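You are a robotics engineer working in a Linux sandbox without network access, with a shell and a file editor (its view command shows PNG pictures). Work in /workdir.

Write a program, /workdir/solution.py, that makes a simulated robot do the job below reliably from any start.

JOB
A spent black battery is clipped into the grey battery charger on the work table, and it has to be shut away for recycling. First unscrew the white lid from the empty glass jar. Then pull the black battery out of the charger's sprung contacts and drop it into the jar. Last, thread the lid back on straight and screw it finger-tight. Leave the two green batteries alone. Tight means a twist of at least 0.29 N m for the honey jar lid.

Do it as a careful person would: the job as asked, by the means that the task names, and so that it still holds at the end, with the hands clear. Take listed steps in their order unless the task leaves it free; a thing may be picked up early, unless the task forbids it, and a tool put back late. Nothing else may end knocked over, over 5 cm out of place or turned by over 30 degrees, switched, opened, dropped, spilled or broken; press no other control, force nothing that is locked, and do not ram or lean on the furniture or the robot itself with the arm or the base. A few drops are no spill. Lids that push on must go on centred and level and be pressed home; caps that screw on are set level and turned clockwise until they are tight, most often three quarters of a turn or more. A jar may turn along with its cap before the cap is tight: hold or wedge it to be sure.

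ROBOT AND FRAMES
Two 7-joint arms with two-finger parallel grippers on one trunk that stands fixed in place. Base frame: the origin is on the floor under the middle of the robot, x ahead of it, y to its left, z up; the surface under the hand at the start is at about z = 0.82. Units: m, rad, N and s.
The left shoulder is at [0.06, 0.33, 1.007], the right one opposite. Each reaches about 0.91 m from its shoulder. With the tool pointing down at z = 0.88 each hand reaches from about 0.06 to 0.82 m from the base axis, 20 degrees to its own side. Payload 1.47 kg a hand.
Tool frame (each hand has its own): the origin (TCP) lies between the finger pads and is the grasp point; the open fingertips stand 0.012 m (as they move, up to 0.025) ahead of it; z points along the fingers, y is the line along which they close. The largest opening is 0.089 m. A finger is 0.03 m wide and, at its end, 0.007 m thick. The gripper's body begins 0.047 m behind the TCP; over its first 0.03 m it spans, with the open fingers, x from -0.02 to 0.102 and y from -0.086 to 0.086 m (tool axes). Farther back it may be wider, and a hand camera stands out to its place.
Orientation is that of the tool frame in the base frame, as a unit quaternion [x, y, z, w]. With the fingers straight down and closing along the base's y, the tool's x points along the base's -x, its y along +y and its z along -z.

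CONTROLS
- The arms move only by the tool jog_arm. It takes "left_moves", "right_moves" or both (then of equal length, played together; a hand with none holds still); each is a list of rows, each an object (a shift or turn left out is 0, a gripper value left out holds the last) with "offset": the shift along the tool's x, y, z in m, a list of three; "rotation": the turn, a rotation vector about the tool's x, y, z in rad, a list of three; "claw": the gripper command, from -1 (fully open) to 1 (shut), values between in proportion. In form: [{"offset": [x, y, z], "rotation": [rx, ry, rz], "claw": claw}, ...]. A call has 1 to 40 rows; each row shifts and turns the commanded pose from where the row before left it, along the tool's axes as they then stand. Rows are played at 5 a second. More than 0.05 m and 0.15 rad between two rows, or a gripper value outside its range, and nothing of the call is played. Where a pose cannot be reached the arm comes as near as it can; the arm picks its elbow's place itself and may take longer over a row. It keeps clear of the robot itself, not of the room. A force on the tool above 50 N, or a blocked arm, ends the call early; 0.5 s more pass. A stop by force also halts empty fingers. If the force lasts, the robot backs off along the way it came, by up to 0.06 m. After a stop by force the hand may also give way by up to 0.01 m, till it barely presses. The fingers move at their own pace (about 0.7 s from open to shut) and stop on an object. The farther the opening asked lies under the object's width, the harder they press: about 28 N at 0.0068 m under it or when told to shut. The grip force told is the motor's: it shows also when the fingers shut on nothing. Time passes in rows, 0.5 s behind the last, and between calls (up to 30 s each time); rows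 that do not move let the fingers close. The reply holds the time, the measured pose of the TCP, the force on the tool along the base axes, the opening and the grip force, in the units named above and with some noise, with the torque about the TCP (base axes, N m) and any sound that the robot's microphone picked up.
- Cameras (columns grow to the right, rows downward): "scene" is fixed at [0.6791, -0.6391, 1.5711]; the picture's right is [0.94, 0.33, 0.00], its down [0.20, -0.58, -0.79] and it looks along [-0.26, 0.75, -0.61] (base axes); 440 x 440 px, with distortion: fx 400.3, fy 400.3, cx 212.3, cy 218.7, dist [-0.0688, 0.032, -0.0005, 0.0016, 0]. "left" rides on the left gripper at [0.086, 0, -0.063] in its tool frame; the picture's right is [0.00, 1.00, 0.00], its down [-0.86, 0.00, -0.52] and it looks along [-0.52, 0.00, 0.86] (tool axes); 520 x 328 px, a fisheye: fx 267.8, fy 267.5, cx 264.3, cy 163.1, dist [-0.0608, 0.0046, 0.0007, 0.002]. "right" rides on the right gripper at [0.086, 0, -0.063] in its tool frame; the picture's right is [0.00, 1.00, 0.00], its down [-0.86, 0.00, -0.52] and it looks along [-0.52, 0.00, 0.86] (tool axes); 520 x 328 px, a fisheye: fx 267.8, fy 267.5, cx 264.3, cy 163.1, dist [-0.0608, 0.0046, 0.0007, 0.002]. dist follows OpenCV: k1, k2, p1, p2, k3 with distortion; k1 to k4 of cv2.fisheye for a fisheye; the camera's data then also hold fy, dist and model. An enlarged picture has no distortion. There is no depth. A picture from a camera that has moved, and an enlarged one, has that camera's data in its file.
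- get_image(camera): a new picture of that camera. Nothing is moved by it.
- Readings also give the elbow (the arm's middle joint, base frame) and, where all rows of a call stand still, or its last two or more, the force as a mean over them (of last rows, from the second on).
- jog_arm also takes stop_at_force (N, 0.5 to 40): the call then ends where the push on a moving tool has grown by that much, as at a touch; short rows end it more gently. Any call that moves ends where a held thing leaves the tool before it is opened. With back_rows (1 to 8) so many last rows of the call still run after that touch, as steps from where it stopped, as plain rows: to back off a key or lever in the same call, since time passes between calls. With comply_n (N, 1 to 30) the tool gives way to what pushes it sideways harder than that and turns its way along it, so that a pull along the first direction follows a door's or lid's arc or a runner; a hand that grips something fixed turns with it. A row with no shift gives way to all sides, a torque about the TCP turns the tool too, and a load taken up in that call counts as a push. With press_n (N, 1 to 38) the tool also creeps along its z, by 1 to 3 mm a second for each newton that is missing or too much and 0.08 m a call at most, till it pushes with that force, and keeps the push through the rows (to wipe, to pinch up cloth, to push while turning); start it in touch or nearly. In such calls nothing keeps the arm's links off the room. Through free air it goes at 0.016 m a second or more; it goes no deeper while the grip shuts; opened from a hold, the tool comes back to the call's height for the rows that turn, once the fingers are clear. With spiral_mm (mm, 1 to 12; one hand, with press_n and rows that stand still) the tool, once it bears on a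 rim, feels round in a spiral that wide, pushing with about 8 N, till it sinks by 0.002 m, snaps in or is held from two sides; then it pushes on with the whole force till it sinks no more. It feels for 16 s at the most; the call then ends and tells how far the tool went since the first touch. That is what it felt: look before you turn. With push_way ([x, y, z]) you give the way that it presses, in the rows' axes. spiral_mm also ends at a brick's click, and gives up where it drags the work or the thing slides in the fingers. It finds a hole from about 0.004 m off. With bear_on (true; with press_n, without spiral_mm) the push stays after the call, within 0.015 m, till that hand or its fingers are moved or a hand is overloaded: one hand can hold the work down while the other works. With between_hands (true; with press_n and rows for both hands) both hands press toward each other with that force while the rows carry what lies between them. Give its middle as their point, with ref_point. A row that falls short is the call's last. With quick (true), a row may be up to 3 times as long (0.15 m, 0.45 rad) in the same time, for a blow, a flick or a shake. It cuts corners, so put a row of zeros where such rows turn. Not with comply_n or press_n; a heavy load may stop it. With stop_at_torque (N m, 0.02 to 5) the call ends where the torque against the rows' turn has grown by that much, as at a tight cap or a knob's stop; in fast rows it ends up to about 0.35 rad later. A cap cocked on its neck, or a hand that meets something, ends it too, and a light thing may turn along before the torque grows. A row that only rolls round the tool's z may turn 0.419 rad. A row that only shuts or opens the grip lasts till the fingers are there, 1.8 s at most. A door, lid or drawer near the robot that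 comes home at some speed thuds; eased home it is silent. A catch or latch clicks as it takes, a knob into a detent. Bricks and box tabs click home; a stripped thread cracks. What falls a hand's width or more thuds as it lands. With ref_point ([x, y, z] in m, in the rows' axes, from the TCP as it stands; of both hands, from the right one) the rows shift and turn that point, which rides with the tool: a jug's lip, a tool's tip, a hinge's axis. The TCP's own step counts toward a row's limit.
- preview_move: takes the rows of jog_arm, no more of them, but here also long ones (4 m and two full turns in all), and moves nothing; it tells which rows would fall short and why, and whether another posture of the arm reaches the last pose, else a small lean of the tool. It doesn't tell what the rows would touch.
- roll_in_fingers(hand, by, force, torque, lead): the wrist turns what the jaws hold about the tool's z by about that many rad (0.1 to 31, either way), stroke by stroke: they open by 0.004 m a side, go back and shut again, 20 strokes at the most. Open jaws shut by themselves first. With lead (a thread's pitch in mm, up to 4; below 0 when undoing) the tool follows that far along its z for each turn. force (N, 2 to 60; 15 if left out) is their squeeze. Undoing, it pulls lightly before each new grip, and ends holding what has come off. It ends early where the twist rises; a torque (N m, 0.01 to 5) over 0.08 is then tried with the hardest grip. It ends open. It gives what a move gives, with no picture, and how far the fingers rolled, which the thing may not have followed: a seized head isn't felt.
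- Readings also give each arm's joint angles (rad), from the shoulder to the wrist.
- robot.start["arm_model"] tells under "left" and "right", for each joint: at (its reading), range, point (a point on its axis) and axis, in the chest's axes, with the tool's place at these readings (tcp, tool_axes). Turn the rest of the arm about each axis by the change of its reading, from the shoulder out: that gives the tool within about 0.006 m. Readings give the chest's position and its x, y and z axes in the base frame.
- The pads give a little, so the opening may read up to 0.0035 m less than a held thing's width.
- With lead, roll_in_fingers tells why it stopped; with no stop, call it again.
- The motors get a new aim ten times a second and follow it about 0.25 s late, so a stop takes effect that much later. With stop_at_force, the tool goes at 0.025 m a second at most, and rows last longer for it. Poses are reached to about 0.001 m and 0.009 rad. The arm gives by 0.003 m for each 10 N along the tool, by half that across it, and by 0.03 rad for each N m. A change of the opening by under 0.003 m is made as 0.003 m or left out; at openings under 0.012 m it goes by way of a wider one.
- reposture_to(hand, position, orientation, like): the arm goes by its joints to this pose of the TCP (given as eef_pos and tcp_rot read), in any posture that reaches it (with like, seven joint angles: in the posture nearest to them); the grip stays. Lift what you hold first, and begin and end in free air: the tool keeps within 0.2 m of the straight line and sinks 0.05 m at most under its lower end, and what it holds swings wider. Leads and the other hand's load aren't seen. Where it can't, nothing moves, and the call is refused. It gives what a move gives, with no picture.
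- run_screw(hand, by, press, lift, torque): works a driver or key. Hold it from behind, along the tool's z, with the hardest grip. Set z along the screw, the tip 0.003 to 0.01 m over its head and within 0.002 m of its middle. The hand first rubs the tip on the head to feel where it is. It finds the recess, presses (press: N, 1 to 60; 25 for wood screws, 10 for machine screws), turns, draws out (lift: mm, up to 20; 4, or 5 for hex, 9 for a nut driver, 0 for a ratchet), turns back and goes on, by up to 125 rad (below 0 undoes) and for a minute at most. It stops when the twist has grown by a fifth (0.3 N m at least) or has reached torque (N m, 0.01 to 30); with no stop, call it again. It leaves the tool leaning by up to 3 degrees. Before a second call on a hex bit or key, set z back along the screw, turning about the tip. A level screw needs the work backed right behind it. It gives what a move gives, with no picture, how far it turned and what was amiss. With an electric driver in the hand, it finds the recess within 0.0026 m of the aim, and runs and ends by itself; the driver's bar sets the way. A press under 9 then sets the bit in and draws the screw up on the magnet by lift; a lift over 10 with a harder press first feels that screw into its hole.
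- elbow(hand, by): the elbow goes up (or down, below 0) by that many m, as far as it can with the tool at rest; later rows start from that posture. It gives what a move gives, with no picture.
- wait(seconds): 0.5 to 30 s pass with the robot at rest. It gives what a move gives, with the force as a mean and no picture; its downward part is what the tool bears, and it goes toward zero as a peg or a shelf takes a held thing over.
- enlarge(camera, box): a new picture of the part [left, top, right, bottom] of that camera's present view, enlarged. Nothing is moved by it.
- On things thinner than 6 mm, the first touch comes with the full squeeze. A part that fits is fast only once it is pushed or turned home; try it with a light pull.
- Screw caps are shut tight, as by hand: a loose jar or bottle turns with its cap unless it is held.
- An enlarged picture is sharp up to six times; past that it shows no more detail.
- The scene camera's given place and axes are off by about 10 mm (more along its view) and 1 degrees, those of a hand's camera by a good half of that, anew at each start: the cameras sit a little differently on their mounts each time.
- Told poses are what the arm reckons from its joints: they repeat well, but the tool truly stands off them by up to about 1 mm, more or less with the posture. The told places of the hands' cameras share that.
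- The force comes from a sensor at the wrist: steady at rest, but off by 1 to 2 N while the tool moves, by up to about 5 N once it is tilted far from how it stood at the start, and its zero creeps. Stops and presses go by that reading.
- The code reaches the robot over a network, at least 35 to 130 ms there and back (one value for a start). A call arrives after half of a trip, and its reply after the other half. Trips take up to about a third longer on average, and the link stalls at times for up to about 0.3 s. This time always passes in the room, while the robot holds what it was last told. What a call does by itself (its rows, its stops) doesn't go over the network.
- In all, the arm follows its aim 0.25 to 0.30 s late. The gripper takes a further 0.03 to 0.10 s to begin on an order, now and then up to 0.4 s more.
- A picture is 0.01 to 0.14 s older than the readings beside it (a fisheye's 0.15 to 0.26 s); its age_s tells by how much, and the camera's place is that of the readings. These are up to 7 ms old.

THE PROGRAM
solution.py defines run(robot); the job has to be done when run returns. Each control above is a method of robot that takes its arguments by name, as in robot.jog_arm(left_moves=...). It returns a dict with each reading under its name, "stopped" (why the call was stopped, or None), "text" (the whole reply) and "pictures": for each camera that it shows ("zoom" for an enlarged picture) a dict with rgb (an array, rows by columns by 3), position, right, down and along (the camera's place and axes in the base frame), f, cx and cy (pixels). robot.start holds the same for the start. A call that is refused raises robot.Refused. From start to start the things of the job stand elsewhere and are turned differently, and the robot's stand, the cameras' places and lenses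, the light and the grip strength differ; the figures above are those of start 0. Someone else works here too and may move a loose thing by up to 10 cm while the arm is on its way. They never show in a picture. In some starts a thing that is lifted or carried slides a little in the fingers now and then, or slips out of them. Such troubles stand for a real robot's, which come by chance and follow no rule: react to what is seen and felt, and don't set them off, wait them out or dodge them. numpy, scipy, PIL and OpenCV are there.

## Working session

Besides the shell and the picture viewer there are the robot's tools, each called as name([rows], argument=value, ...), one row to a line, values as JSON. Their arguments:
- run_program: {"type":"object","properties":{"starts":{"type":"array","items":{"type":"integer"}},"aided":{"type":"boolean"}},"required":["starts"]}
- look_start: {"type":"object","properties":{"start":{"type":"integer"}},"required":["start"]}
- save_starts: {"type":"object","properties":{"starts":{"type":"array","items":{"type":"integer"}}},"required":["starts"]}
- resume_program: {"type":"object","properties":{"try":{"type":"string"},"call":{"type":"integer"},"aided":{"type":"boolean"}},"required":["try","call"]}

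Start 0 reads:
time: 0.0
left_eef_pos: [0.3763, 0.1073, 1.154]
left_tcp_rot: [0.003, 1.0, 0.0, 0.001]
left_contact_force: [0.0, 0.0, 0.0]
left_wrist_torque: [0.0, 0.0, 0.0]
left_finger_gap: 0.0889
left_grasp_force: 0.1
left_joint angles: [0.948, -0.279, -0.269, 1.778, -0.075, 1.632, -2.463]
left_elbow: [0.0521, 0.364, 1.3031]
right_eef_pos: [0.3491, -0.1789, 1.2323]
right_tcp_rot: [0.001, 1.0, 0.0, 0.0]
right_contact_force: [0.0, 0.0, 0.0]
right_wrist_torque: [0.0, 0.0, 0.0]
right_finger_gap: 0.0889
right_grasp_force: 0.0
right_joint angles: [1.136, -0.407, -0.429, 1.606, -0.175, 1.904, -2.459]
right_elbow: [0.0502, -0.405, 1.295]
chest position: [-0.0002, -0.0, 1.007]
chest axes: [[1.0, 0.0004, 0.0], [-0.0004, 1.0, 0.0], [0.0, 0.0, 1.0]]
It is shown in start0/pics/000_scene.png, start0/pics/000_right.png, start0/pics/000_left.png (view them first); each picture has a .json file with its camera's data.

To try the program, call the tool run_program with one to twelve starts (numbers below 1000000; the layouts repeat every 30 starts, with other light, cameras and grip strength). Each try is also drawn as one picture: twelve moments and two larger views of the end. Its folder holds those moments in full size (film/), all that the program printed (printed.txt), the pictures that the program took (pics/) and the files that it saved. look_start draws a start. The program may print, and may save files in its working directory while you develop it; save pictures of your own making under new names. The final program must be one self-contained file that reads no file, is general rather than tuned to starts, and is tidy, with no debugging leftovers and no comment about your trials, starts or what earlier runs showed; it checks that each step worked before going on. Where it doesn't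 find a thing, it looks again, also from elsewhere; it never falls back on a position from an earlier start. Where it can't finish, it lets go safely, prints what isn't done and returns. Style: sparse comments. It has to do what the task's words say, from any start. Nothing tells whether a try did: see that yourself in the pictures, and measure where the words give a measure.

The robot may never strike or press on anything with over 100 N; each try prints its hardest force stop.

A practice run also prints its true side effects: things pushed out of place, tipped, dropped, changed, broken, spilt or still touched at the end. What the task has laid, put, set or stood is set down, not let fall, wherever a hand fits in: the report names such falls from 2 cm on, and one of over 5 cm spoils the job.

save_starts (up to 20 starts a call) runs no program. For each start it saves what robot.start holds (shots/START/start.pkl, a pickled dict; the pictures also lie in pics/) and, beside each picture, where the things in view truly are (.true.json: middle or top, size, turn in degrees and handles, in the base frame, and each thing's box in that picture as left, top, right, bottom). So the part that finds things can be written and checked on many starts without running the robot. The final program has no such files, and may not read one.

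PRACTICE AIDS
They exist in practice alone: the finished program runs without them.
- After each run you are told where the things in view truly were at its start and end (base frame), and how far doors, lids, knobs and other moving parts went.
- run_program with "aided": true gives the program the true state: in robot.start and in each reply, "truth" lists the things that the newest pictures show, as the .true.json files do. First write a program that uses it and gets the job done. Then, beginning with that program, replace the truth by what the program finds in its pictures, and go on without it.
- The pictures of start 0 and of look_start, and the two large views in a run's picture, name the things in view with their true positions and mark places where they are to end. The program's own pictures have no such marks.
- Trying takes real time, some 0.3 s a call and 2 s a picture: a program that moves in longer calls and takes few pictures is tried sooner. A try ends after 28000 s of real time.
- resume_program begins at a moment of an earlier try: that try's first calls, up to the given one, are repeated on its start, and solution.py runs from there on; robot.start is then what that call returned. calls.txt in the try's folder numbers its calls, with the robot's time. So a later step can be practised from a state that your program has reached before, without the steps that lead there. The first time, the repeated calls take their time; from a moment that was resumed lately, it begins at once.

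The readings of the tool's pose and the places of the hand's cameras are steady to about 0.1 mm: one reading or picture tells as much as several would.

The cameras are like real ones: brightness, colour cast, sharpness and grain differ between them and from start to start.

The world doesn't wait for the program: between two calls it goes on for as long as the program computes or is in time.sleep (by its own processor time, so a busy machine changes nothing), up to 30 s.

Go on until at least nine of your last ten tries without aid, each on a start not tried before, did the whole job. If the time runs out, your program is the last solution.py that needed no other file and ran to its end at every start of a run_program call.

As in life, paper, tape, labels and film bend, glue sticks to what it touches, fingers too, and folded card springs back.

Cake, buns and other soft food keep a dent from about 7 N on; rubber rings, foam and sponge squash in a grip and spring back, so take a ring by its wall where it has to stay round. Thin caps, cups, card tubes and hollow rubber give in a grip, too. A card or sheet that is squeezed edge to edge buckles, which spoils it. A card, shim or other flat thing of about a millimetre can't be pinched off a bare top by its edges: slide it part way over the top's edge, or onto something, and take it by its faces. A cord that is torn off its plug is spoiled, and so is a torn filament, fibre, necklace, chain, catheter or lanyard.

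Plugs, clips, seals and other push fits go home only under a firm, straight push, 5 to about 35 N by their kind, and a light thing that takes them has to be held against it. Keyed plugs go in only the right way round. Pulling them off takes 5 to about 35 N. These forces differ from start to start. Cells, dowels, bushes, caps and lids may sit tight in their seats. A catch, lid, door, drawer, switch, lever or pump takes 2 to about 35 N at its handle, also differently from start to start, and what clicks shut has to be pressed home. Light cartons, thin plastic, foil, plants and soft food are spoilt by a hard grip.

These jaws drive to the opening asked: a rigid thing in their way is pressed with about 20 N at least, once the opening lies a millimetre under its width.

```bash
cd /workdir; ls -laR . | head -50; cat start0/pics/*.json; nproc; free -g; python3 -c "import cv2, scipy, numpy; print(cv2.__version__, scipy.__version__, numpy.__version__)"
```

```text
.:
total 16
drwxr-xr-x  4 agent agent 4096 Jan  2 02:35 .
drwxr-xr-x 22 root  root  4096 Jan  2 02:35 ..
drwxr-xr-x  2 agent agent 4096 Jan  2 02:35 pics
drwxr-xr-x  3 agent agent 4096 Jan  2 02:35 start0

./pics:
total 8
drwxr-xr-x 2 agent agent 4096 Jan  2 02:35 .
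drwxr-xr-x 4 agent agent 4096 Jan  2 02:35 ..

./start0:
total 12
drwxr-xr-x 3 agent agent 4096 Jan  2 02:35 .
drwxr-xr-x 4 agent agent 4096 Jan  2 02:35 ..
drwxr-xr-x 2 agent agent 4096 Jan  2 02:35 pics

./start0/pics:
total 820
drwxr-xr-x 2 agent agent   4096 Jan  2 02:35 .
drwxr-xr-x 3 agent agent   4096 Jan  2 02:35 ..
-rw-r--r-- 1 agent agent    271 Jan  1  1970 000_left.json
-rw-r--r-- 1 agent agent 270250 Jan  1  1970 000_left.png
-rw-r--r-- 1 agent agent    271 Jan  1  1970 000_right.json
-rw-r--r-- 1 agent agent 274617 Jan  1  1970 000_right.png
-rw-r--r-- 1 agent agent    275 Jan  1  1970 000_scene.json
-rw-r--r-- 1 agent agent 268414 Jan  1  1970 000_scene.png
{"position": [0.2914, 0.1077, 1.2179], "right": [0.0056, 1.0, 0.0025], "down": [0.8556, -0.0061, 0.5177], "along": [0.5177, -0.0008, -0.8556], "f": 267.8, "cx": 264.3, "cy": 163.1, "fy": 267.5, "dist": [-0.0608, 0.0046, 0.0007, 0.002], "model": "fisheye", "age_s": 0.176}{"position": [0.2621, -0.1778, 1.2952], "right": [0.0009, 1.0, 0.0016], "down": [0.8565, -0.0016, 0.5161], "along": [0.5161, 0.0009, -0.8565], "f": 267.8, "cx": 264.3, "cy": 163.1, "fy": 267.5, "dist": [-0.0608, 0.0046, 0.0007, 0.002], "model": "fisheye", "age_s": 0.186}{"position": [0.6791, -0.6391, 1.5711], "right": [0.9429, 0.3331, 0.0], "down": [0.204, -0.5774, -0.7906], "along": [-0.2633, 0.7454, -0.6124], "f": 400.3, "cx": 212.3, "cy": 218.7, "fy": 400.3, "dist": [-0.0688, 0.032, -0.0005, 0.0016, 0], "model": "radial", "age_s": 0.081}2
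               total        used        free      shared  buff/cache   available
Mem:               3           0           3           0           0           3
Swap:              0           0           0
4.12.0 1.16.1 2.3.5
```

View /workdir/start0/pics/000_scene.png

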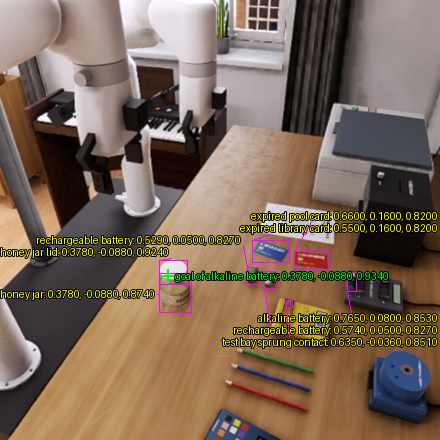

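View /workdir/start0/pics/000_right.png

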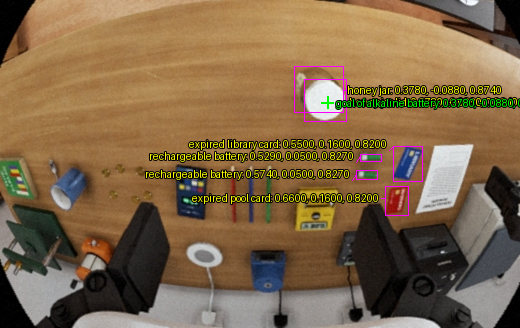

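View /workdir/start0/pics/000_left.png

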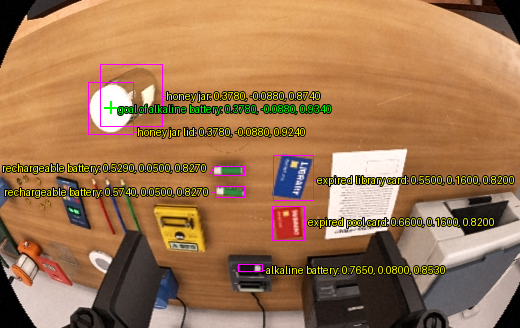

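save_starts(starts=[0,1,2,3,4,5,6,7,8,9,10,11,12,13,14,15,16,17,18,19])

```text
shots/0: start.pkl, pics/000_scene.true.json, pics/000_right.true.json, pics/000_left.true.json
shots/1: start.pkl, pics/000_scene.true.json, pics/000_right.true.json, pics/000_left.true.json
shots/2: start.pkl, pics/000_scene.true.json, pics/000_right.true.json, pics/000_left.true.json
shots/3: start.pkl, pics/000_scene.true.json, pics/000_right.true.json, pics/000_left.true.json
shots/4: start.pkl, pics/000_scene.true.json, pics/000_right.true.json, pics/000_left.true.json
shots/5: start.pkl, pics/000_scene.true.json, pics/000_right.true.json, pics/000_left.true.json
shots/6: start.pkl, pics/000_scene.true.json, pics/000_right.true.json, pics/000_left.true.json
shots/7: start.pkl, pics/000_scene.true.json, pics/000_right.true.json, pics/000_left.true.json
shots/8: start.pkl, pics/000_scene.true.json, pics/000_right.true.json, pics/000_left.true.json
shots/9: start.pkl, pics/000_scene.true.json, pics/000_right.true.json, pics/000_left.true.json
shots/10: start.pkl, pics/000_scene.true.json, pics/000_right.true.json, pics/000_left.true.json
shots/11: start.pkl, pics/000_scene.true.json, pics/000_right.true.json, pics/000_left.true.json
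shots/12: start.pkl, pics/000_scene.true.json, pics/000_right.true.json, pics/000_left.true.json
shots/13: start.pkl, pics/000_scene.true.json, pics/000_right.true.json, pics/000_left.true.json
shots/14: start.pkl, pics/000_scene.true.json, pics/000_right.true.json, pics/000_left.true.json
shots/15: start.pkl, pics/000_scene.true.json, pics/000_right.true.json, pics/000_left.true.json
shots/16: start.pkl, pics/000_scene.true.json, pics/000_right.true.json, pics/000_left.true.json
shots/17: start.pkl, pics/000_scene.true.json, pics/000_right.true.json, pics/000_left.true.json
shots/18: start.pkl, pics/000_scene.true.json, pics/000_right.true.json, pics/000_left.true.json
shots/19: start.pkl, pics/000_scene.true.json, pics/000_right.true.json, pics/000_left.true.json
```

```bash
cd /workdir; ls shots/0 shots/0/pics; for c in scene left right; do cat shots/0/pics/000_$c.true.json; echo; done; python3 -c "
import pickle
d=pickle.load(open('shots/0/start.pkl','rb'))
for k,v in d.items():
    if k=='pictures':
        for c,p in v.items(): print(c,{a:(b if a!='rgb' else b.shape) for a,b in p.items()})
    else: print(k,repr(v))
"
```

```text
shots/0:
pics
start.pkl

shots/0/pics:
000_left.json
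000_left.png
000_left.true.json
000_right.json
000_right.png
000_right.true.json
000_scene.json
000_scene.png
000_scene.true.json
{"time_s": 0.0, "things": [{"name": "honey jar", "centre": [0.378, -0.088, 0.874], "size": [0.07, 0.07, 0.108], "yaw": 74.0, "tilt": 0, "foot_top_z": [0.82, 0.928], "box": [159, 273, 191, 312]}, {"name": "alkaline battery", "centre": [0.765, 0.08, 0.853], "size": [0.05, 0.014, 0.015], "yaw": 90.0, "tilt": 0, "foot_top_z": [0.846, 0.86], "box": [347, 272, 356, 291]}, {"name": "honey jar lid", "centre": [0.378, -0.088, 0.924], "size": [0.06, 0.059, 0.015], "yaw": 74.0, "tilt": 0, "foot_top_z": [0.916, 0.931], "box": [159, 260, 187, 284]}, {"name": "rechargeable battery", "centre": [0.529, 0.05, 0.827], "size": [0.05, 0.014, 0.015], "yaw": -91.0, "tilt": 9, "foot_top_z": [0.819, 0.835], "box": [247, 267, 258, 284]}, {"name": "expired library card", "centre": [0.55, 0.16, 0.82], "size": [0.054, 0.086, 0.001], "yaw": -100.0, "tilt": 0, "foot_top_z": [0.82, 0.821], "box": [252, 240, 289, 262]}, {"name": "rechargeable battery", "centre": [0.574, 0.05, 0.827], "size": [0.05, 0.014, 0.015], "yaw": -98.0, "tilt": 9, "foot_top_z": [0.819, 0.835], "box": [264, 271, 276, 288]}, {"name": "test bay sprung contact", "centre": [0.635, -0.036, 0.851], "moves": "slides", "axis": [0.0, 1.0, 0.0], "now": -0.0, "shut_open": [0.0, 0.005], "box": [286, 300, 292, 307]}, {"name": "expired pool card", "centre": [0.66, 0.16, 0.82], "size": [0.054, 0.086, 0.001], "yaw": -82.0, "tilt": 0, "foot_top_z": [0.82, 0.821], "box": [294, 251, 328, 269]}]}
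{"time_s": 0.0, "things": [{"name": "honey jar", "centre": [0.378, -0.088, 0.874], "size": [0.07, 0.07, 0.108], "yaw": 74.0, "tilt": 0, "foot_top_z": [0.82, 0.928], "box": [100, 64, 162, 126]}, {"name": "alkaline battery", "centre": [0.765, 0.08, 0.853], "size": [0.05, 0.014, 0.015], "yaw": 90.0, "tilt": 0, "foot_top_z": [0.846, 0.86], "box": [238, 264, 262, 271]}, {"name": "honey jar lid", "centre": [0.378, -0.088, 0.924], "size": [0.06, 0.059, 0.015], "yaw": 74.0, "tilt": 0, "foot_top_z": [0.916, 0.931], "box": [88, 82, 133, 134]}, {"name": "rechargeable battery", "centre": [0.529, 0.05, 0.827], "size": [0.05, 0.014, 0.015], "yaw": -91.0, "tilt": 9, "foot_top_z": [0.819, 0.835], "box": [213, 166, 244, 175]}, {"name": "expired library card", "centre": [0.55, 0.16, 0.82], "size": [0.054, 0.086, 0.001], "yaw": -100.0, "tilt": 0, "foot_top_z": [0.82, 0.821], "box": [273, 155, 313, 200]}, {"name": "rechargeable battery", "centre": [0.574, 0.05, 0.827], "size": [0.05, 0.014, 0.015], "yaw": -98.0, "tilt": 9, "foot_top_z": [0.819, 0.835], "box": [215, 186, 244, 197]}, {"name": "test bay sprung contact", "centre": [0.635, -0.036, 0.851], "moves": "slides", "axis": [0.0, 1.0, 0.0], "now": -0.0, "shut_open": [0.0, 0.005]}, {"name": "expired pool card", "centre": [0.66, 0.16, 0.82], "size": [0.054, 0.086, 0.001], "yaw": -82.0, "tilt": 0, "foot_top_z": [0.82, 0.821], "box": [272, 206, 304, 240]}]}
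{"time_s": 0.0, "things": [{"name": "honey jar", "centre": [0.378, -0.088, 0.874], "size": [0.07, 0.07, 0.108], "yaw": 74.0, "tilt": 0, "foot_top_z": [0.82, 0.928], "box": [294, 66, 343, 112]}, {"name": "alkaline battery", "centre": [0.765, 0.08, 0.853], "size": [0.05, 0.014, 0.015], "yaw": 90.0, "tilt": 0, "foot_top_z": [0.846, 0.86]}, {"name": "honey jar lid", "centre": [0.378, -0.088, 0.924], "size": [0.06, 0.059, 0.015], "yaw": 74.0, "tilt": 0, "foot_top_z": [0.916, 0.931], "box": [304, 79, 346, 121]}, {"name": "rechargeable battery", "centre": [0.529, 0.05, 0.827], "size": [0.05, 0.014, 0.015], "yaw": -91.0, "tilt": 9, "foot_top_z": [0.819, 0.835], "box": [360, 154, 381, 161]}, {"name": "expired library card", "centre": [0.55, 0.16, 0.82], "size": [0.054, 0.086, 0.001], "yaw": -100.0, "tilt": 0, "foot_top_z": [0.82, 0.821], "box": [393, 146, 422, 181]}, {"name": "rechargeable battery", "centre": [0.574, 0.05, 0.827], "size": [0.05, 0.014, 0.015], "yaw": -98.0, "tilt": 9, "foot_top_z": [0.819, 0.835], "box": [356, 170, 377, 179]}, {"name": "test bay sprung contact", "centre": [0.635, -0.036, 0.851], "moves": "slides", "axis": [0.0, 1.0, 0.0], "now": -0.0, "shut_open": [0.0, 0.005]}, {"name": "expired pool card", "centre": [0.66, 0.16, 0.82], "size": [0.054, 0.086, 0.001], "yaw": -82.0, "tilt": 0, "foot_top_z": [0.82, 0.821], "box": [385, 186, 408, 215]}]}
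stopped None
text 'time: 0.0\nleft_eef_pos: [0.3763, 0.1073, 1.154]\nleft_tcp_rot: [0.003, 1.0, 0.0, 0.001]\nleft_contact_force: [0.0, 0.0, 0.0]\nleft_wrist_torque: [0.0, 0.0, 0.0]\nleft_finger_gap: 0.0889\nleft_grasp_force: 0.1\nleft_joint angles: [0.948, -0.279, -0.269, 1.778, -0.075, 1.632, -2.463]\nleft_elbow: [0.0521, 0.364, 1.3031]\nright_eef_pos: [0.3491, -0.1789, 1.2323]\nright_tcp_rot: [0.001, 1.0, 0.0, 0.0]\nright_contact_force: [0.0, 0.0, 0.0]\nright_wrist_torque: [0.0, 0.0, 0.0]\nright_finger_gap: 0.0889\nright_grasp_force: 0.0\nright_joint angles: [1.136, -0.407, -0.429, 1.606, -0.175, 1.904, -2.459]\nright_elbow: [0.0502, -0.405, 1.295]\nchest position: [-0.0002, -0.0, 1.007]\nchest axes: [[1.0, 0.0004, 0.0], [-0.0004, 1.0, 0.0], [0.0, 0.0, 1.0]]'
time 0.0
left_eef_pos [0.3763, 0.1073, 1.154]
left_tcp_rot [0.003, 1.0, 0.0, 0.001]
left_contact_force [0.0, 0.0, 0.0]
left_wrist_torque [0.0, 0.0, 0.0]
left_finger_gap 0.0889
left_grasp_force 0.1
left_joint angles [0.948, -0.279, -0.269, 1.778, -0.075, 1.632, -2.463]
left_elbow [0.0521, 0.364, 1.3031]
right_eef_pos [0.3491, -0.1789, 1.2323]
right_tcp_rot [0.001, 1.0, 0.0, 0.0]
right_contact_force [0.0, 0.0, 0.0]
right_wrist_torque [0.0, 0.0, 0.0]
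right_finger_gap 0.0889
right_grasp_force 0.0
right_joint angles [1.136, -0.407, -0.429, 1.606, -0.175, 1.904, -2.459]
right_elbow [0.0502, -0.405, 1.295]
chest position [-0.0002, -0.0, 1.007]
chest axes [[1.0, 0.0004, 0.0], [-0.0004, 1.0, 0.0], [0.0, 0.0, 1.0]]
scene {'position': array([ 0.6791, -0.6391,  1.5711]), 'right': array([0.9429, 0.3331, 0.    ]), 'down': array([ 0.204 , -0.5774, -0.7906]), 'along': array([-0.2633,  0.7454, -0.6124]), 'f': 400.3, 'cx': 212.3, 'cy': 218.7, 'fy': 400.3, 'dist': array([-0.0688,  0.032 , -0.0005,  0.0016,  0.    ]), 'model': 'radial', 'age_s': 0.081, 'rgb': (440, 440, 3)}
right {'position': array([ 0.2621, -0.1778,  1.2952]), 'right': array([9.0e-04, 1.0e+00, 1.6e-03]), 'down': array([ 0.8565, -0.0016,  0.5161]), 'along': array([ 0.5161,  0.0009, -0.8565]), 'f': 267.8, 'cx': 264.3, 'cy': 163.1, 'fy': 267.5, 'dist': array([-0.0608,  0.0046,  0.0007,  0.002 ]), 'model': 'fisheye', 'age_s': 0.186, 'rgb': (328, 520, 3)}
left {'position': array([0.2914, 0.1077, 1.2179]), 'right': array([0.0056, 1.    , 0.0025]), 'down': array([ 0.8556, -0.0061,  0.5177]), 'along': array([ 5.177e-01, -8.000e-04, -8.556e-01]), 'f': 267.8, 'cx': 264.3, 'cy': 163.1, 'fy': 267.5, 'dist': array([-0.0608,  0.0046,  0.0007,  0.002 ]), 'model': 'fisheye', 'age_s': 0.176, 'rgb': (328, 520, 3)}
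arm_model {'left': {'at': [0.94841, -0.27943, -0.26826, 1.77919, -0.0747, 1.63171, -2.46231], 'range': [[-3.05433, 3.05433], [-2.02458, 2.05949], [-3.05433, 3.05433], [-0.05236, 3.15905], [-3.05433, 3.05433], [-1.65806, 3.10669], [-3.05433, 3.05433]], 'point': [[0.06, 0.33, 0.0], [0.06, 0.33, 0.0], [0.0129, 0.3957, 0.2816], [0.0526, 0.3642, 0.2956], [0.3171, 0.1552, 0.3937], [0.3171, 0.1552, 0.3937], [0.3761, 0.1072, 0.2968]], 'axis': [[0.0, 0.0, -1.0], [0.8125, 0.583, 0.0], [0.1608, -0.2241, -0.9612], [0.6348, 0.7692, -0.0731], [-0.7727, 0.6319, -0.0613], [0.633, 0.7742, 0.0014], [-0.0013, -0.0007, 1.0]], 'slides': [False, False, False, False, False, False, False], 'tcp': [0.3763, 0.1073, 0.147], 'tool_axes': [[-1.0, 0.0061, -0.0013], [0.0061, 1.0, 0.0007], [0.0013, 0.0007, -1.0]]}, 'right': {'at': [1.13691, -0.40719, -0.42935, 1.6064, -0.17471, 1.9045, -2.45882], 'range': [[-3.05433, 3.05433], [-2.02458, 2.05949], [-3.05433, 3.05433], [-0.05236, 3.15905], [-3.05433, 3.05433], [-1.65806, 3.10669], [-3.05433, 3.05433]], 'point': [[0.06, -0.33, 0.0], [0.06, -0.33, 0.0], [0.0112, -0.4353, 0.269], [0.0495, -0.4047, 0.288], [0.29, -0.2271, 0.4721], [0.29, -0.2271, 0.4721], [0.349, -0.1792, 0.3751]], 'axis': [[0.0, 0.0, 1.0], [-0.9073, 0.4204, 0.0], [-0.1665, -0.3593, 0.9183], [-0.6643, 0.729, 0.1648], [0.7341, 0.595, 0.3271], [-0.6298, 0.7768, 0.0005], [-0.0006, 0.0001, -1.0]], 'slides': [False, False, False, False, False, False, False], 'tcp': [0.3489, -0.1792, 0.2253], 'tool_axes': [[-1.0, 0.0014, 0.0006], [0.0014, 1.0, 0.0001], [-0.0006, 0.0001, -1.0]]}}
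```

save_starts(starts=[20,21,22,23,24,25,26,27,28,29,30,31,32,33,34,35,36,37,38,39])

```text
shots/20: start.pkl, pics/000_scene.true.json, pics/000_right.true.json, pics/000_left.true.json
shots/21: start.pkl, pics/000_scene.true.json, pics/000_right.true.json, pics/000_left.true.json
shots/22: start.pkl, pics/000_scene.true.json, pics/000_right.true.json, pics/000_left.true.json
shots/23: start.pkl, pics/000_scene.true.json, pics/000_right.true.json, pics/000_left.true.json
shots/24: start.pkl, pics/000_scene.true.json, pics/000_right.true.json, pics/000_left.true.json
shots/25: start.pkl, pics/000_scene.true.json, pics/000_right.true.json, pics/000_left.true.json
shots/26: start.pkl, pics/000_scene.true.json, pics/000_right.true.json, pics/000_left.true.json
shots/27: start.pkl, pics/000_scene.true.json, pics/000_right.true.json, pics/000_left.true.json
shots/28: start.pkl, pics/000_scene.true.json, pics/000_right.true.json, pics/000_left.true.json
shots/29: start.pkl, pics/000_scene.true.json, pics/000_right.true.json, pics/000_left.true.json
shots/30: start.pkl, pics/000_scene.true.json, pics/000_right.true.json, pics/000_left.true.json
shots/31: start.pkl, pics/000_scene.true.json, pics/000_right.true.json, pics/000_left.true.json
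shots/32: start.pkl, pics/000_scene.true.json, pics/000_right.true.json, pics/000_left.true.json
shots/33: start.pkl, pics/000_scene.true.json, pics/000_right.true.json, pics/000_left.true.json
shots/34: start.pkl, pics/000_scene.true.json, pics/000_right.true.json, pics/000_left.true.json
shots/35: start.pkl, pics/000_scene.true.json, pics/000_right.true.json, pics/000_left.true.json
shots/36: start.pkl, pics/000_scene.true.json, pics/000_right.true.json, pics/000_left.true.json
shots/37: start.pkl, pics/000_scene.true.json, pics/000_right.true.json, pics/000_left.true.json
shots/38: start.pkl, pics/000_scene.true.json, pics/000_right.true.json, pics/000_left.true.json
shots/39: start.pkl, pics/000_scene.true.json, pics/000_right.true.json, pics/000_left.true.json
```

```bash
cd /workdir; mkdir -p dev; cat > dev/list.py <<'E'
import pickle, json, sys
for s in range(40):
    d=pickle.load(open(f'shots/{s}/start.pkl','rb'))
    th={}
    for c in ['scene','left','right']:
        for t in json.load(open(f'shots/{s}/pics/000_{c}.true.json'))['things']:
            th[(t['name'],tuple(t.get('centre',[])))]=t
    print(s,'L',d['left_eef_pos'],'R',d['right_eef_pos'],'chest',d['chest position'],d['chest axes'][0],'cam',d['pictures']['scene']['position'])
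    for t in th.values():
        if any(k in t['name'] for k in ['jar','alka','contact']) or s==1:
            print('    ',t['name'],t['centre'],t.get('size'),t.get('yaw'),t.get('tilt'),t.get('foot_top_z'),t.get('axis'),t.get('now'))
E
python3 dev/list.py
```

```text
0 L [0.3763, 0.1073, 1.154] R [0.3491, -0.1789, 1.2323] chest [-0.0002, -0.0, 1.007] [1.0, 0.0004, 0.0] cam [ 0.6791 -0.6391  1.5711]
     honey jar [0.378, -0.088, 0.874] [0.07, 0.07, 0.108] 74.0 0 [0.82, 0.928] None None
     alkaline battery [0.765, 0.08, 0.853] [0.05, 0.014, 0.015] 90.0 0 [0.846, 0.86] None None
     honey jar lid [0.378, -0.088, 0.924] [0.06, 0.059, 0.015] 74.0 0 [0.916, 0.931] None None
     test bay sprung contact [0.635, -0.036, 0.851] None None None None [0.0, 1.0, 0.0] -0.0
1 L [0.3908, -0.0234, 1.1188] R [0.3438, -0.3558, 1.1726] chest [-0.0, 0.0001, 1.0071] [1.0, 0.0, 0.0] cam [ 0.2107 -0.7219  1.6065]
     honey jar [0.32, -0.257, 0.874] [0.07, 0.07, 0.108] -173.0 0 [0.82, 0.928] None None
     alkaline battery [0.715, 0.03, 0.853] [0.05, 0.014, 0.015] 90.0 0 [0.846, 0.86] None None
     honey jar lid [0.32, -0.257, 0.924] [0.06, 0.059, 0.015] -173.0 0 [0.916, 0.931] None None
     rechargeable battery [0.479, 0.0, 0.827] [0.05, 0.014, 0.015] -91.0 9 [0.819, 0.835] None None
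     rechargeable battery [0.524, 0.0, 0.827] [0.05, 0.014, 0.015] -98.0 9 [0.819, 0.835] None None
     test bay sprung contact [0.585, -0.086, 0.851] None None None None [0.0, 1.0, 0.0] -0.0
     expired library card [0.5, 0.11, 0.82] [0.054, 0.086, 0.001] -100.0 0 [0.82, 0.821] None None
     battery tester test button [0.625, -0.11, 0.847] None None None None [0.0, 0.0, -1.0] -0.0
     battery tester [0.62, -0.11, 0.838] [0.09, 0.12, 0.036] -90.0 0 [0.82, 0.856] None None
     expired pool card [0.61, 0.11, 0.82] [0.054, 0.086, 0.001] -82.0 0 [0.82, 0.821] None None
     coloured pencil [0.583, -0.22, 0.824] [0.164, 0.008, 0.008] 179.0 0 [0.82, 0.828] None None
     mobile phone [0.58, -0.4, 0.824] [0.072, 0.15, 0.009] -100.0 0 [0.82, 0.829] None None
     coloured pencil [0.583, -0.26, 0.824] [0.164, 0.008, 0.008] 179.0 0 [0.82, 0.828] None None
     coin [0.522, -0.52, 0.821] [0.025, 0.025, 0.003] -173.0 0 [0.82, 0.823] None None
     coloured pencil [0.583, -0.3, 0.824] [0.164, 0.008, 0.008] 178.0 0 [0.82, 0.828] None None
     permit form [0.55, 0.26, 0.82] None None None None None None
2 L [0.3727, 0.1207, 1.2293] R [0.3284, -0.2128, 1.1501] chest [-0.0, -0.0, 1.0069] [1.0, 0.0004, 0.0] cam [0.8019 0.2348 1.7383]
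     honey jar [0.258, -0.11, 0.874] [0.07, 0.07, 0.108] 122.0 0 [0.82, 0.928] None None
     alkaline battery [0.715, 0.08, 0.853] [0.05, 0.014, 0.015] 90.0 0 [0.846, 0.86] None None
     honey jar lid [0.258, -0.11, 0.924] [0.06, 0.059, 0.015] 122.0 0 [0.916, 0.931] None None
3 L [0.3679, 0.1346, 1.2478] R [0.3536, -0.1691, 1.1526] chest [0.0002, 0.0, 1.007] [1.0, 0.0004, 0.0] cam [0.9107 0.2819 1.6746]
     honey jar [0.499, -0.057, 0.874] [0.07, 0.07, 0.108] -54.0 0 [0.82, 0.928] None None
     alkaline battery [0.815, 0.03, 0.853] [0.05, 0.014, 0.015] 90.0 0 [0.846, 0.86] None None
     honey jar lid [0.499, -0.057, 0.924] [0.06, 0.059, 0.015] -54.0 0 [0.916, 0.931] None None
4 L [0.3526, 0.1694, 1.1453] R [0.3722, -0.1238, 1.2111] chest [0.0001, -0.0001, 1.007] [1.0, 0.0, 0.0] cam [ 0.5711 -0.5589  1.6597]
     honey jar [0.373, 0.026, 0.874] [0.07, 0.07, 0.108] -110.0 0 [0.82, 0.928] None None
     alkaline battery [0.815, 0.13, 0.853] [0.05, 0.014, 0.015] 90.0 0 [0.846, 0.86] None None
     honey jar lid [0.373, 0.026, 0.924] [0.06, 0.059, 0.015] -110.0 0 [0.916, 0.931] None None
5 L [0.3581, 0.1597, 1.2045] R [0.3633, -0.1467, 1.191] chest [-0.0001, 0.0001, 1.007] [1.0, 0.0004, 0.0] cam [0.8893 0.6166 1.9652]
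     honey jar [0.315, -0.007, 0.874] [0.07, 0.07, 0.108] 39.0 0 [0.82, 0.928] None None
     alkaline battery [0.765, 0.08, 0.853] [0.05, 0.014, 0.015] 90.0 0 [0.846, 0.86] None None
     honey jar lid [0.315, -0.007, 0.924] [0.06, 0.059, 0.015] 39.0 0 [0.916, 0.931] None None
6 L [0.3101, 0.0799, 1.2421] R [0.3328, -0.2067, 1.1849] chest [-0.0, 0.0, 1.007] [1.0, 0.0004, 0.0] cam [ 0.6587 -0.9289  1.7699]
     honey jar [0.454, -0.125, 0.874] [0.07, 0.07, 0.108] 179.0 0 [0.82, 0.928] None None
     alkaline battery [0.765, 0.13, 0.853] [0.05, 0.014, 0.015] 90.0 0 [0.846, 0.86] None None
     honey jar lid [0.454, -0.125, 0.924] [0.06, 0.059, 0.015] 179.0 0 [0.916, 0.931] None None
7 L [0.3566, 0.1618, 1.2286] R [0.3691, -0.1325, 1.2126] chest [-0.0, 0.0001, 1.0069] [1.0, 0.0004, 0.0] cam [ 0.7104 -0.6611  1.978 ]
     honey jar [0.39, -0.068, 0.874] [0.07, 0.07, 0.108] -95.0 0 [0.82, 0.928] None None
     alkaline battery [0.765, 0.13, 0.853] [0.05, 0.014, 0.015] 90.0 0 [0.846, 0.86] None None
     honey jar lid [0.39, -0.068, 0.924] [0.06, 0.059, 0.015] -95.0 0 [0.916, 0.931] None None
8 L [0.3003, 0.2509, 1.2259] R [0.3848, -0.0718, 1.1416] chest [-0.0, -0.0001, 1.007] [1.0, 0.0004, 0.0] cam [ 0.8589 -0.4758  1.5033]
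     honey jar [0.284, 0.123, 0.874] [0.07, 0.07, 0.108] 26.0 0 [0.82, 0.928] None None
     alkaline battery [0.765, 0.08, 0.853] [0.05, 0.014, 0.015] 90.0 0 [0.846, 0.86] None None
     honey jar lid [0.284, 0.123, 0.924] [0.06, 0.059, 0.015] 26.0 0 [0.916, 0.931] None None
     test bay sprung contact [0.635, -0.036, 0.851] None None None None [0.0, 1.0, 0.0] -0.0
9 L [0.3446, 0.1868, 1.1984] R [0.3721, -0.1219, 1.1653] chest [-0.0, 0.0002, 1.0068] [1.0, 0.0, 0.0] cam [0.8094 0.4309 1.6786]
     honey jar [0.366, -0.037, 0.874] [0.07, 0.07, 0.108] -101.0 0 [0.82, 0.928] None None
     alkaline battery [0.765, 0.13, 0.853] [0.05, 0.014, 0.015] 90.0 0 [0.846, 0.86] None None
     honey jar lid [0.366, -0.037, 0.924] [0.06, 0.059, 0.015] -101.0 0 [0.916, 0.931] None None
10 L [0.3842, 0.0735, 1.1601] R [0.3453, -0.1845, 1.2412] chest [-0.0001, 0.0, 1.007] [1.0, 0.0004, 0.0] cam [ 0.6626 -0.4836  1.7323]
     honey jar [0.337, -0.121, 0.874] [0.07, 0.07, 0.108] -58.0 0 [0.82, 0.928] None None
     alkaline battery [0.765, 0.08, 0.853] [0.05, 0.014, 0.015] 90.0 0 [0.846, 0.86] None None
     honey jar lid [0.337, -0.121, 0.924] [0.06, 0.059, 0.015] -58.0 0 [0.916, 0.931] None None
     test bay sprung contact [0.635, -0.036, 0.851] None None None None [0.0, 1.0, 0.0] -0.0
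11 L [0.3457, 0.1842, 1.2357] R [0.365, -0.1427, 1.2068] chest [0.0001, 0.0001, 1.0067] [1.0, 0.0, 0.0] cam [0.6542 0.6231 1.6027]
     honey jar [0.29, 0.03, 0.874] [0.07, 0.07, 0.108] -78.0 0 [0.82, 0.928] None None
     alkaline battery [0.765, 0.03, 0.853] [0.05, 0.014, 0.015] 90.0 0 [0.846, 0.86] None None
     honey jar lid [0.29, 0.03, 0.924] [0.06, 0.059, 0.015] -78.0 0 [0.916, 0.931] None None
12 L [0.3661, 0.1403, 1.2385] R [0.3465, -0.1822, 1.2475] chest [-0.0001, -0.0, 1.007] [1.0, 0.0004, 0.0] cam [0.5964 0.4748 1.6613]
     honey jar [0.348, -0.063, 0.874] [0.07, 0.07, 0.108] -93.0 0 [0.82, 0.928] None None
     alkaline battery [0.715, 0.03, 0.853] [0.05, 0.014, 0.015] 90.0 0 [0.846, 0.86] None None
     honey jar lid [0.348, -0.063, 0.924] [0.06, 0.059, 0.015] -93.0 0 [0.916, 0.931] None None
13 L [0.3311, 0.2088, 1.2413] R [0.3852, -0.0697, 1.1917] chest [-0.0001, -0.0001, 1.0071] [1.0, 0.0004, 0.0] cam [-0.191   0.4477  1.499 ]
     honey jar [0.304, 0.118, 0.874] [0.07, 0.07, 0.108] 144.0 0 [0.82, 0.928] None None
     alkaline battery [0.765, 0.08, 0.853] [0.05, 0.014, 0.015] 90.0 0 [0.846, 0.86] None None
     honey jar lid [0.304, 0.118, 0.924] [0.06, 0.059, 0.015] 144.0 0 [0.916, 0.931] None None
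     test bay sprung contact [0.635, -0.036, 0.851] None None None None [0.0, 1.0, 0.0] -0.0
14 L [0.3739, 0.1165, 1.2439] R [0.3206, -0.2254, 1.1839] chest [0.0001, -0.0001, 1.0069] [1.0, 0.0004, 0.0] cam [0.8285 0.6507 1.934 ]
     honey jar [0.341, -0.138, 0.874] [0.07, 0.07, 0.108] 88.0 0 [0.82, 0.928] None None
     alkaline battery [0.715, 0.13, 0.853] [0.05, 0.014, 0.015] 90.0 0 [0.846, 0.86] None None
     honey jar lid [0.341, -0.138, 0.924] [0.06, 0.059, 0.015] 88.0 0 [0.916, 0.931] None None
15 L [0.3815, 0.0889, 1.1407] R [0.2926, -0.26, 1.2308] chest [0.0001, -0.0, 1.0069] [1.0, 0.0004, 0.0] cam [ 0.4496 -0.637   1.6618]
     honey jar [0.391, -0.185, 0.874] [0.07, 0.07, 0.108] 36.0 0 [0.82, 0.928] None None
     alkaline battery [0.765, 0.08, 0.853] [0.05, 0.014, 0.015] 90.0 0 [0.846, 0.86] None None
     honey jar lid [0.391, -0.185, 0.924] [0.06, 0.059, 0.015] 36.0 0 [0.916, 0.931] None None
     test bay sprung contact [0.635, -0.036, 0.851] None None None None [0.0, 1.0, 0.0] -0.0
16 L [0.3689, 0.1308, 1.2097] R [0.3203, -0.2251, 1.2389] chest [0.0002, -0.0001, 1.007] [1.0, 0.0004, 0.0] cam [0.8405 0.2343 1.7389]
     honey jar [0.343, -0.122, 0.874] [0.07, 0.07, 0.108] 46.0 0 [0.82, 0.928] None None
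     alkaline battery [0.765, 0.08, 0.853] [0.05, 0.014, 0.015] 90.0 0 [0.846, 0.86] None None
     honey jar lid [0.343, -0.122, 0.924] [0.06, 0.059, 0.015] 46.0 0 [0.916, 0.931] None None
17 L [0.3732, 0.1196, 1.1593] R [0.3616, -0.1513, 1.1786] chest [0.0001, -0.0, 1.0069] [1.0, 0.0004, 0.0] cam [0.8598 0.3244 1.7232]
     honey jar [0.367, -0.063, 0.874] [0.07, 0.07, 0.108] 163.0 0 [0.82, 0.928] None None
     alkaline battery [0.815, 0.08, 0.853] [0.05, 0.014, 0.015] 90.0 0 [0.846, 0.86] None None
     honey jar lid [0.367, -0.063, 0.924] [0.06, 0.059, 0.015] 163.0 0 [0.916, 0.931] None None
18 L [0.3805, 0.0934, 1.1656] R [0.339, -0.1967, 1.1456] chest [-0.0001, 0.0002, 1.0069] [1.0, 0.0004, 0.0] cam [0.6694 0.5656 1.5065]
     honey jar [0.534, -0.101, 0.874] [0.07, 0.07, 0.108] 102.0 0 [0.82, 0.928] None None
     alkaline battery [0.765, 0.08, 0.853] [0.05, 0.014, 0.015] 90.0 0 [0.846, 0.86] None None
     honey jar lid [0.534, -0.101, 0.924] [0.06, 0.059, 0.015] 102.0 0 [0.916, 0.931] None None
     test bay sprung contact [0.635, -0.036, 0.851] None None None None [0.0, 1.0, 0.0] -0.0
19 L [0.3747, 0.1139, 1.1758] R [0.3537, -0.1663, 1.2232] chest [0.0001, -0.0001, 1.0069] [1.0, 0.0004, 0.0] cam [ 0.5023 -0.6601  1.6156]
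     honey jar [0.241, -0.074, 0.874] [0.07, 0.07, 0.108] 133.0 0 [0.82, 0.928] None None
     alkaline battery [0.715, 0.08, 0.853] [0.05, 0.014, 0.015] 90.0 0 [0.846, 0.86] None None
     honey jar lid [0.241, -0.074, 0.924] [0.06, 0.059, 0.015] 133.0 0 [0.916, 0.931] None None
     test bay sprung contact [0.585, -0.036, 0.851] None None None None [0.0, 1.0, 0.0] -0.0
20 L [0.3403, 0.1933, 1.2452] R [0.3843, -0.0759, 1.1541] chest [-0.0002, -0.0, 1.007] [1.0, 0.0, 0.0] cam [0.6632 0.6633 1.5491]
     honey jar [0.291, 0.066, 0.874] [0.07, 0.07, 0.108] 33.0 0 [0.82, 0.928] None None
     alkaline battery [0.715, 0.13, 0.853] [0.05, 0.014, 0.015] 90.0 0 [0.846, 0.86] None None
     honey jar lid [0.291, 0.066, 0.924] [0.06, 0.059, 0.015] 33.0 0 [0.916, 0.931] None None
21 L [0.3107, 0.2384, 1.2044] R [0.3867, -0.0643, 1.1601] chest [-0.0, -0.0, 1.0069] [1.0, 0.0004, 0.0] cam [-0.0391  0.4526  1.6435]
     honey jar [0.336, 0.067, 0.874] [0.07, 0.07, 0.108] 10.0 0 [0.82, 0.928] None None
     alkaline battery [0.815, 0.13, 0.853] [0.05, 0.014, 0.015] 90.0 0 [0.846, 0.86] None None
     honey jar lid [0.336, 0.067, 0.924] [0.06, 0.059, 0.015] 10.0 0 [0.916, 0.931] None None
22 L [0.3801, 0.0951, 1.1458] R [0.2972, -0.2559, 1.2472] chest [0.0, 0.0002, 1.007] [1.0, 0.0, 0.0] cam [ 0.7638 -0.7239  1.4349]
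     honey jar [0.456, -0.192, 0.874] [0.07, 0.07, 0.108] 159.0 0 [0.82, 0.928] None None
     alkaline battery [0.765, 0.08, 0.853] [0.05, 0.014, 0.015] 90.0 0 [0.846, 0.86] None None
     honey jar lid [0.456, -0.192, 0.924] [0.06, 0.059, 0.015] 159.0 0 [0.916, 0.931] None None
     test bay sprung contact [0.635, -0.036, 0.851] None None None None [0.0, 1.0, 0.0] -0.0
23 L [0.3327, 0.2062, 1.2485] R [0.3185, -0.0319, 1.1485] chest [-0.0001, 0.0001, 1.007] [1.0, 0.0, 0.0] cam [ 0.6934 -0.5109  1.4692]
     honey jar [0.401, 0.106, 0.874] [0.07, 0.07, 0.108] 175.0 0 [0.82, 0.928] None None
     alkaline battery [0.715, 0.08, 0.853] [0.05, 0.014, 0.015] 90.0 0 [0.846, 0.86] None None
     honey jar lid [0.401, 0.106, 0.924] [0.06, 0.059, 0.015] 175.0 0 [0.916, 0.931] None None
     test bay sprung contact [0.585, -0.036, 0.851] None None None None [0.0, 1.0, 0.0] -0.0
24 L [0.3435, 0.1881, 1.1586] R [0.3861, -0.063, 1.2113] chest [0.0001, -0.0002, 1.0071] [1.0, 0.0, 0.0] cam [0.7269 0.7203 1.473 ]
     honey jar [0.442, 0.135, 0.874] [0.07, 0.07, 0.108] 13.0 0 [0.82, 0.928] None None
     alkaline battery [0.815, 0.03, 0.853] [0.05, 0.014, 0.015] 90.0 0 [0.846, 0.86] None None
     honey jar lid [0.442, 0.135, 0.924] [0.06, 0.059, 0.015] 13.0 0 [0.916, 0.931] None None
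25 L [0.3628, 0.1489, 1.2203] R [0.3414, -0.1933, 1.1685] chest [0.0001, 0.0001, 1.0069] [1.0, 0.0004, 0.0] cam [ 0.6551 -0.6051  1.5981]
     honey jar [0.331, -0.089, 0.874] [0.07, 0.07, 0.108] 132.0 0 [0.82, 0.928] None None
     alkaline battery [0.715, 0.13, 0.853] [0.05, 0.014, 0.015] 90.0 0 [0.846, 0.86] None None
     honey jar lid [0.331, -0.089, 0.924] [0.06, 0.059, 0.015] 132.0 0 [0.916, 0.931] None None
26 L [0.3194, 0.0216, 1.178] R [0.3139, -0.2333, 1.1742] chest [0.0, -0.0, 1.007] [1.0, 0.0004, 0.0] cam [0.7353 0.3483 1.7493]
     honey jar [0.247, -0.181, 0.874] [0.07, 0.07, 0.108] 131.0 0 [0.82, 0.928] None None
     alkaline battery [0.715, 0.13, 0.853] [0.05, 0.014, 0.015] 90.0 0 [0.846, 0.86] None None
     honey jar lid [0.247, -0.181, 0.924] [0.06, 0.059, 0.015] 131.0 0 [0.916, 0.931] None None
27 L [0.3251, 0.219, 1.2439] R [0.3853, -0.0695, 1.1794] chest [-0.0001, -0.0001, 1.0071] [1.0, 0.0004, 0.0] cam [0.3434 0.6833 1.5313]
     honey jar [0.439, 0.117, 0.874] [0.07, 0.07, 0.108] 135.0 0 [0.82, 0.928] None None
     alkaline battery [0.765, 0.08, 0.853] [0.05, 0.014, 0.015] 90.0 0 [0.846, 0.86] None None
     honey jar lid [0.439, 0.117, 0.924] [0.06, 0.059, 0.015] 135.0 0 [0.916, 0.931] None None
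28 L [0.3908, -0.0169, 1.1639] R [0.3229, -0.3996, 1.2464] chest [0.0001, 0.0, 1.0072] [1.0, 0.0004, 0.0] cam [-0.1708 -0.5706  1.4572]
     honey jar [0.359, -0.291, 0.874] [0.07, 0.07, 0.108] -159.0 0 [0.82, 0.928] None None
     alkaline battery [0.715, 0.08, 0.853] [0.05, 0.014, 0.015] 90.0 0 [0.846, 0.86] None None
     honey jar lid [0.359, -0.291, 0.924] [0.06, 0.059, 0.015] -159.0 0 [0.916, 0.931] None None
     test bay sprung contact [0.585, -0.036, 0.851] None None None None [0.0, 1.0, 0.0] -0.0
29 L [0.3829, 0.0809, 1.1553] R [0.3402, -0.194, 1.1533] chest [0.0001, -0.0001, 1.007] [1.0, 0.0004, 0.0] cam [0.9319 0.7408 1.8512]
     honey jar [0.339, -0.095, 0.874] [0.07, 0.07, 0.108] 30.0 0 [0.82, 0.928] None None
     alkaline battery [0.815, 0.08, 0.853] [0.05, 0.014, 0.015] 90.0 0 [0.846, 0.86] None None
     honey jar lid [0.339, -0.095, 0.924] [0.06, 0.059, 0.015] 30.0 0 [0.916, 0.931] None None
30 L [0.3781, 0.1007, 1.1488] R [0.3278, -0.2145, 1.245] chest [-0.0, -0.0, 1.0067] [1.0, 0.0004, 0.0] cam [ 0.4977 -0.6836  1.5998]
     honey jar [0.378, -0.088, 0.874] [0.07, 0.07, 0.108] 74.0 0 [0.82, 0.928] None None
     alkaline battery [0.765, 0.08, 0.853] [0.05, 0.014, 0.015] 90.0 0 [0.846, 0.86] None None
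     honey jar lid [0.378, -0.088, 0.924] [0.06, 0.059, 0.015] 74.0 0 [0.916, 0.931] None None
     test bay sprung contact [0.635, -0.036, 0.851] None None None None [0.0, 1.0, 0.0] -0.0
31 L [0.3187, -0.0294, 1.1835] R [0.4049, -0.4673, 1.2462] chest [-0.0, 0.0, 1.0068] [1.0, 0.0, 0.0] cam [0.6411 0.4905 1.5521]
     honey jar [0.32, -0.257, 0.874] [0.07, 0.07, 0.108] -173.0 0 [0.82, 0.928] None None
     alkaline battery [0.715, 0.03, 0.853] [0.05, 0.014, 0.015] 90.0 0 [0.846, 0.86] None None
     honey jar lid [0.32, -0.257, 0.924] [0.06, 0.059, 0.015] -173.0 0 [0.916, 0.931] None None
     test bay sprung contact [0.585, -0.086, 0.851] None None None None [0.0, 1.0, 0.0] -0.0
32 L [0.4588, 0.0624, 1.2253] R [0.3494, -0.1784, 1.166] chest [0.0, -0.0, 1.0069] [1.0, 0.0004, 0.0] cam [-0.3332  0.7827  2.2285]
     honey jar [0.258, -0.11, 0.874] [0.07, 0.07, 0.108] 122.0 0 [0.82, 0.928] None None
     alkaline battery [0.715, 0.08, 0.853] [0.05, 0.014, 0.015] 90.0 0 [0.846, 0.86] None None
     honey jar lid [0.258, -0.11, 0.924] [0.06, 0.059, 0.015] 122.0 0 [0.916, 0.931] None None
33 L [0.3722, 0.1222, 1.1737] R [0.352, -0.1712, 1.2402] chest [0.0001, 0.0, 1.007] [1.0, 0.0004, 0.0] cam [ 0.7254 -0.5987  1.5537]
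     honey jar [0.499, -0.057, 0.874] [0.07, 0.07, 0.108] -54.0 0 [0.82, 0.928] None None
     alkaline battery [0.815, 0.03, 0.853] [0.05, 0.014, 0.015] 90.0 0 [0.846, 0.86] None None
     honey jar lid [0.499, -0.057, 0.924] [0.06, 0.059, 0.015] -54.0 0 [0.916, 0.931] None None
34 L [0.3589, 0.1552, 1.2337] R [0.3811, -0.0892, 1.1531] chest [0.0001, -0.0, 1.0069] [1.0, 0.0, 0.0] cam [0.7223 0.971  1.7473]
     honey jar [0.373, 0.026, 0.874] [0.07, 0.07, 0.108] -110.0 0 [0.82, 0.928] None None
     alkaline battery [0.815, 0.13, 0.853] [0.05, 0.014, 0.015] 90.0 0 [0.846, 0.86] None None
     honey jar lid [0.373, 0.026, 0.924] [0.06, 0.059, 0.015] -110.0 0 [0.916, 0.931] None None
35 L [0.3458, 0.184, 1.1442] R [0.3758, -0.11, 1.174] chest [0.0001, -0.0001, 1.007] [1.0, 0.0, 0.0] cam [0.7337 0.6726 1.5046]
     honey jar [0.315, -0.007, 0.874] [0.07, 0.07, 0.108] 39.0 0 [0.82, 0.928] None None
     alkaline battery [0.765, 0.08, 0.853] [0.05, 0.014, 0.015] 90.0 0 [0.846, 0.86] None None
     honey jar lid [0.315, -0.007, 0.924] [0.06, 0.059, 0.015] 39.0 0 [0.916, 0.931] None None
36 L [0.3644, 0.143, 1.1984] R [0.3317, -0.2081, 1.2269] chest [0.0, -0.0, 1.007] [1.0, 0.0004, 0.0] cam [ 0.6666 -1.0069  1.6577]
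     honey jar [0.454, -0.125, 0.874] [0.07, 0.07, 0.108] 179.0 0 [0.82, 0.928] None None
     alkaline battery [0.765, 0.13, 0.853] [0.05, 0.014, 0.015] 90.0 0 [0.846, 0.86] None None
     honey jar lid [0.454, -0.125, 0.924] [0.06, 0.059, 0.015] 179.0 0 [0.916, 0.931] None None
37 L [0.3513, 0.1728, 1.1537] R [0.3686, -0.1328, 1.1412] chest [0.0, -0.0002, 1.007] [1.0, 0.0, 0.0] cam [ 0.7436 -0.6349  1.4547]
     honey jar [0.39, -0.068, 0.874] [0.07, 0.07, 0.108] -95.0 0 [0.82, 0.928] None None
     alkaline battery [0.765, 0.13, 0.853] [0.05, 0.014, 0.015] 90.0 0 [0.846, 0.86] None None
     honey jar lid [0.39, -0.068, 0.924] [0.06, 0.059, 0.015] -95.0 0 [0.916, 0.931] None None
     test bay sprung contact [0.635, 0.014, 0.851] None None None None [0.0, 1.0, 0.0] -0.0
38 L [0.445, 0.4129, 1.1535] R [0.3877, -0.0577, 1.2129] chest [-0.0001, 0.0001, 1.0069] [1.0, 0.0, 0.0] cam [ 0.7865 -0.2873  1.6821]
     honey jar [0.284, 0.123, 0.874] [0.07, 0.07, 0.108] 25.0 0 [0.82, 0.928] None None
     alkaline battery [0.765, 0.08, 0.853] [0.05, 0.014, 0.015] 90.0 0 [0.846, 0.86] None None
     honey jar lid [0.284, 0.123, 0.924] [0.06, 0.059, 0.015] 25.0 0 [0.916, 0.931] None None
     test bay sprung contact [0.635, -0.036, 0.851] None None None None [0.0, 1.0, 0.0] -0.0
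39 L [0.3661, 0.1381, 1.2412] R [0.3738, -0.1165, 1.2042] chest [0.0001, 0.0001, 1.0068] [1.0, 0.0, 0.0] cam [0.7124 0.6998 1.4457]
     honey jar [0.366, -0.037, 0.874] [0.07, 0.07, 0.108] -101.0 0 [0.82, 0.928] None None
     alkaline battery [0.765, 0.13, 0.853] [0.05, 0.014, 0.015] 90.0 0 [0.846, 0.86] None None
     honey jar lid [0.366, -0.037, 0.924] [0.06, 0.059, 0.015] -101.0 0 [0.916, 0.931] None None
```

```bash
cd /workdir; cat > dev/mont.py <<'E'
import pickle, sys, numpy as np, cv2
def mont(starts, cam, out, cols):
    ims=[]
    for s in starts:
        d=pickle.load(open(f'shots/{s}/start.pkl','rb'))
        im=d['pictures'][cam]['rgb'][:,:,::-1].copy()
        cv2.putText(im,str(s),(5,20),0,0.7,(0,255,255),2)
        ims.append(im)
    while len(ims)%cols: ims.append(ims[0]*0)
    cv2.imwrite(out,np.vstack([np.hstack(ims[i:i+cols]) for i in range(0,len(ims),cols)]))
mont(range(0,12),'scene','dev/m_scene.png',4)
mont(range(0,12),'left','dev/m_left.png',3)
mont(range(12,30),'left','dev/m_left2.png',3)
E
python3 dev/mont.py
```

```text
(no output)
```

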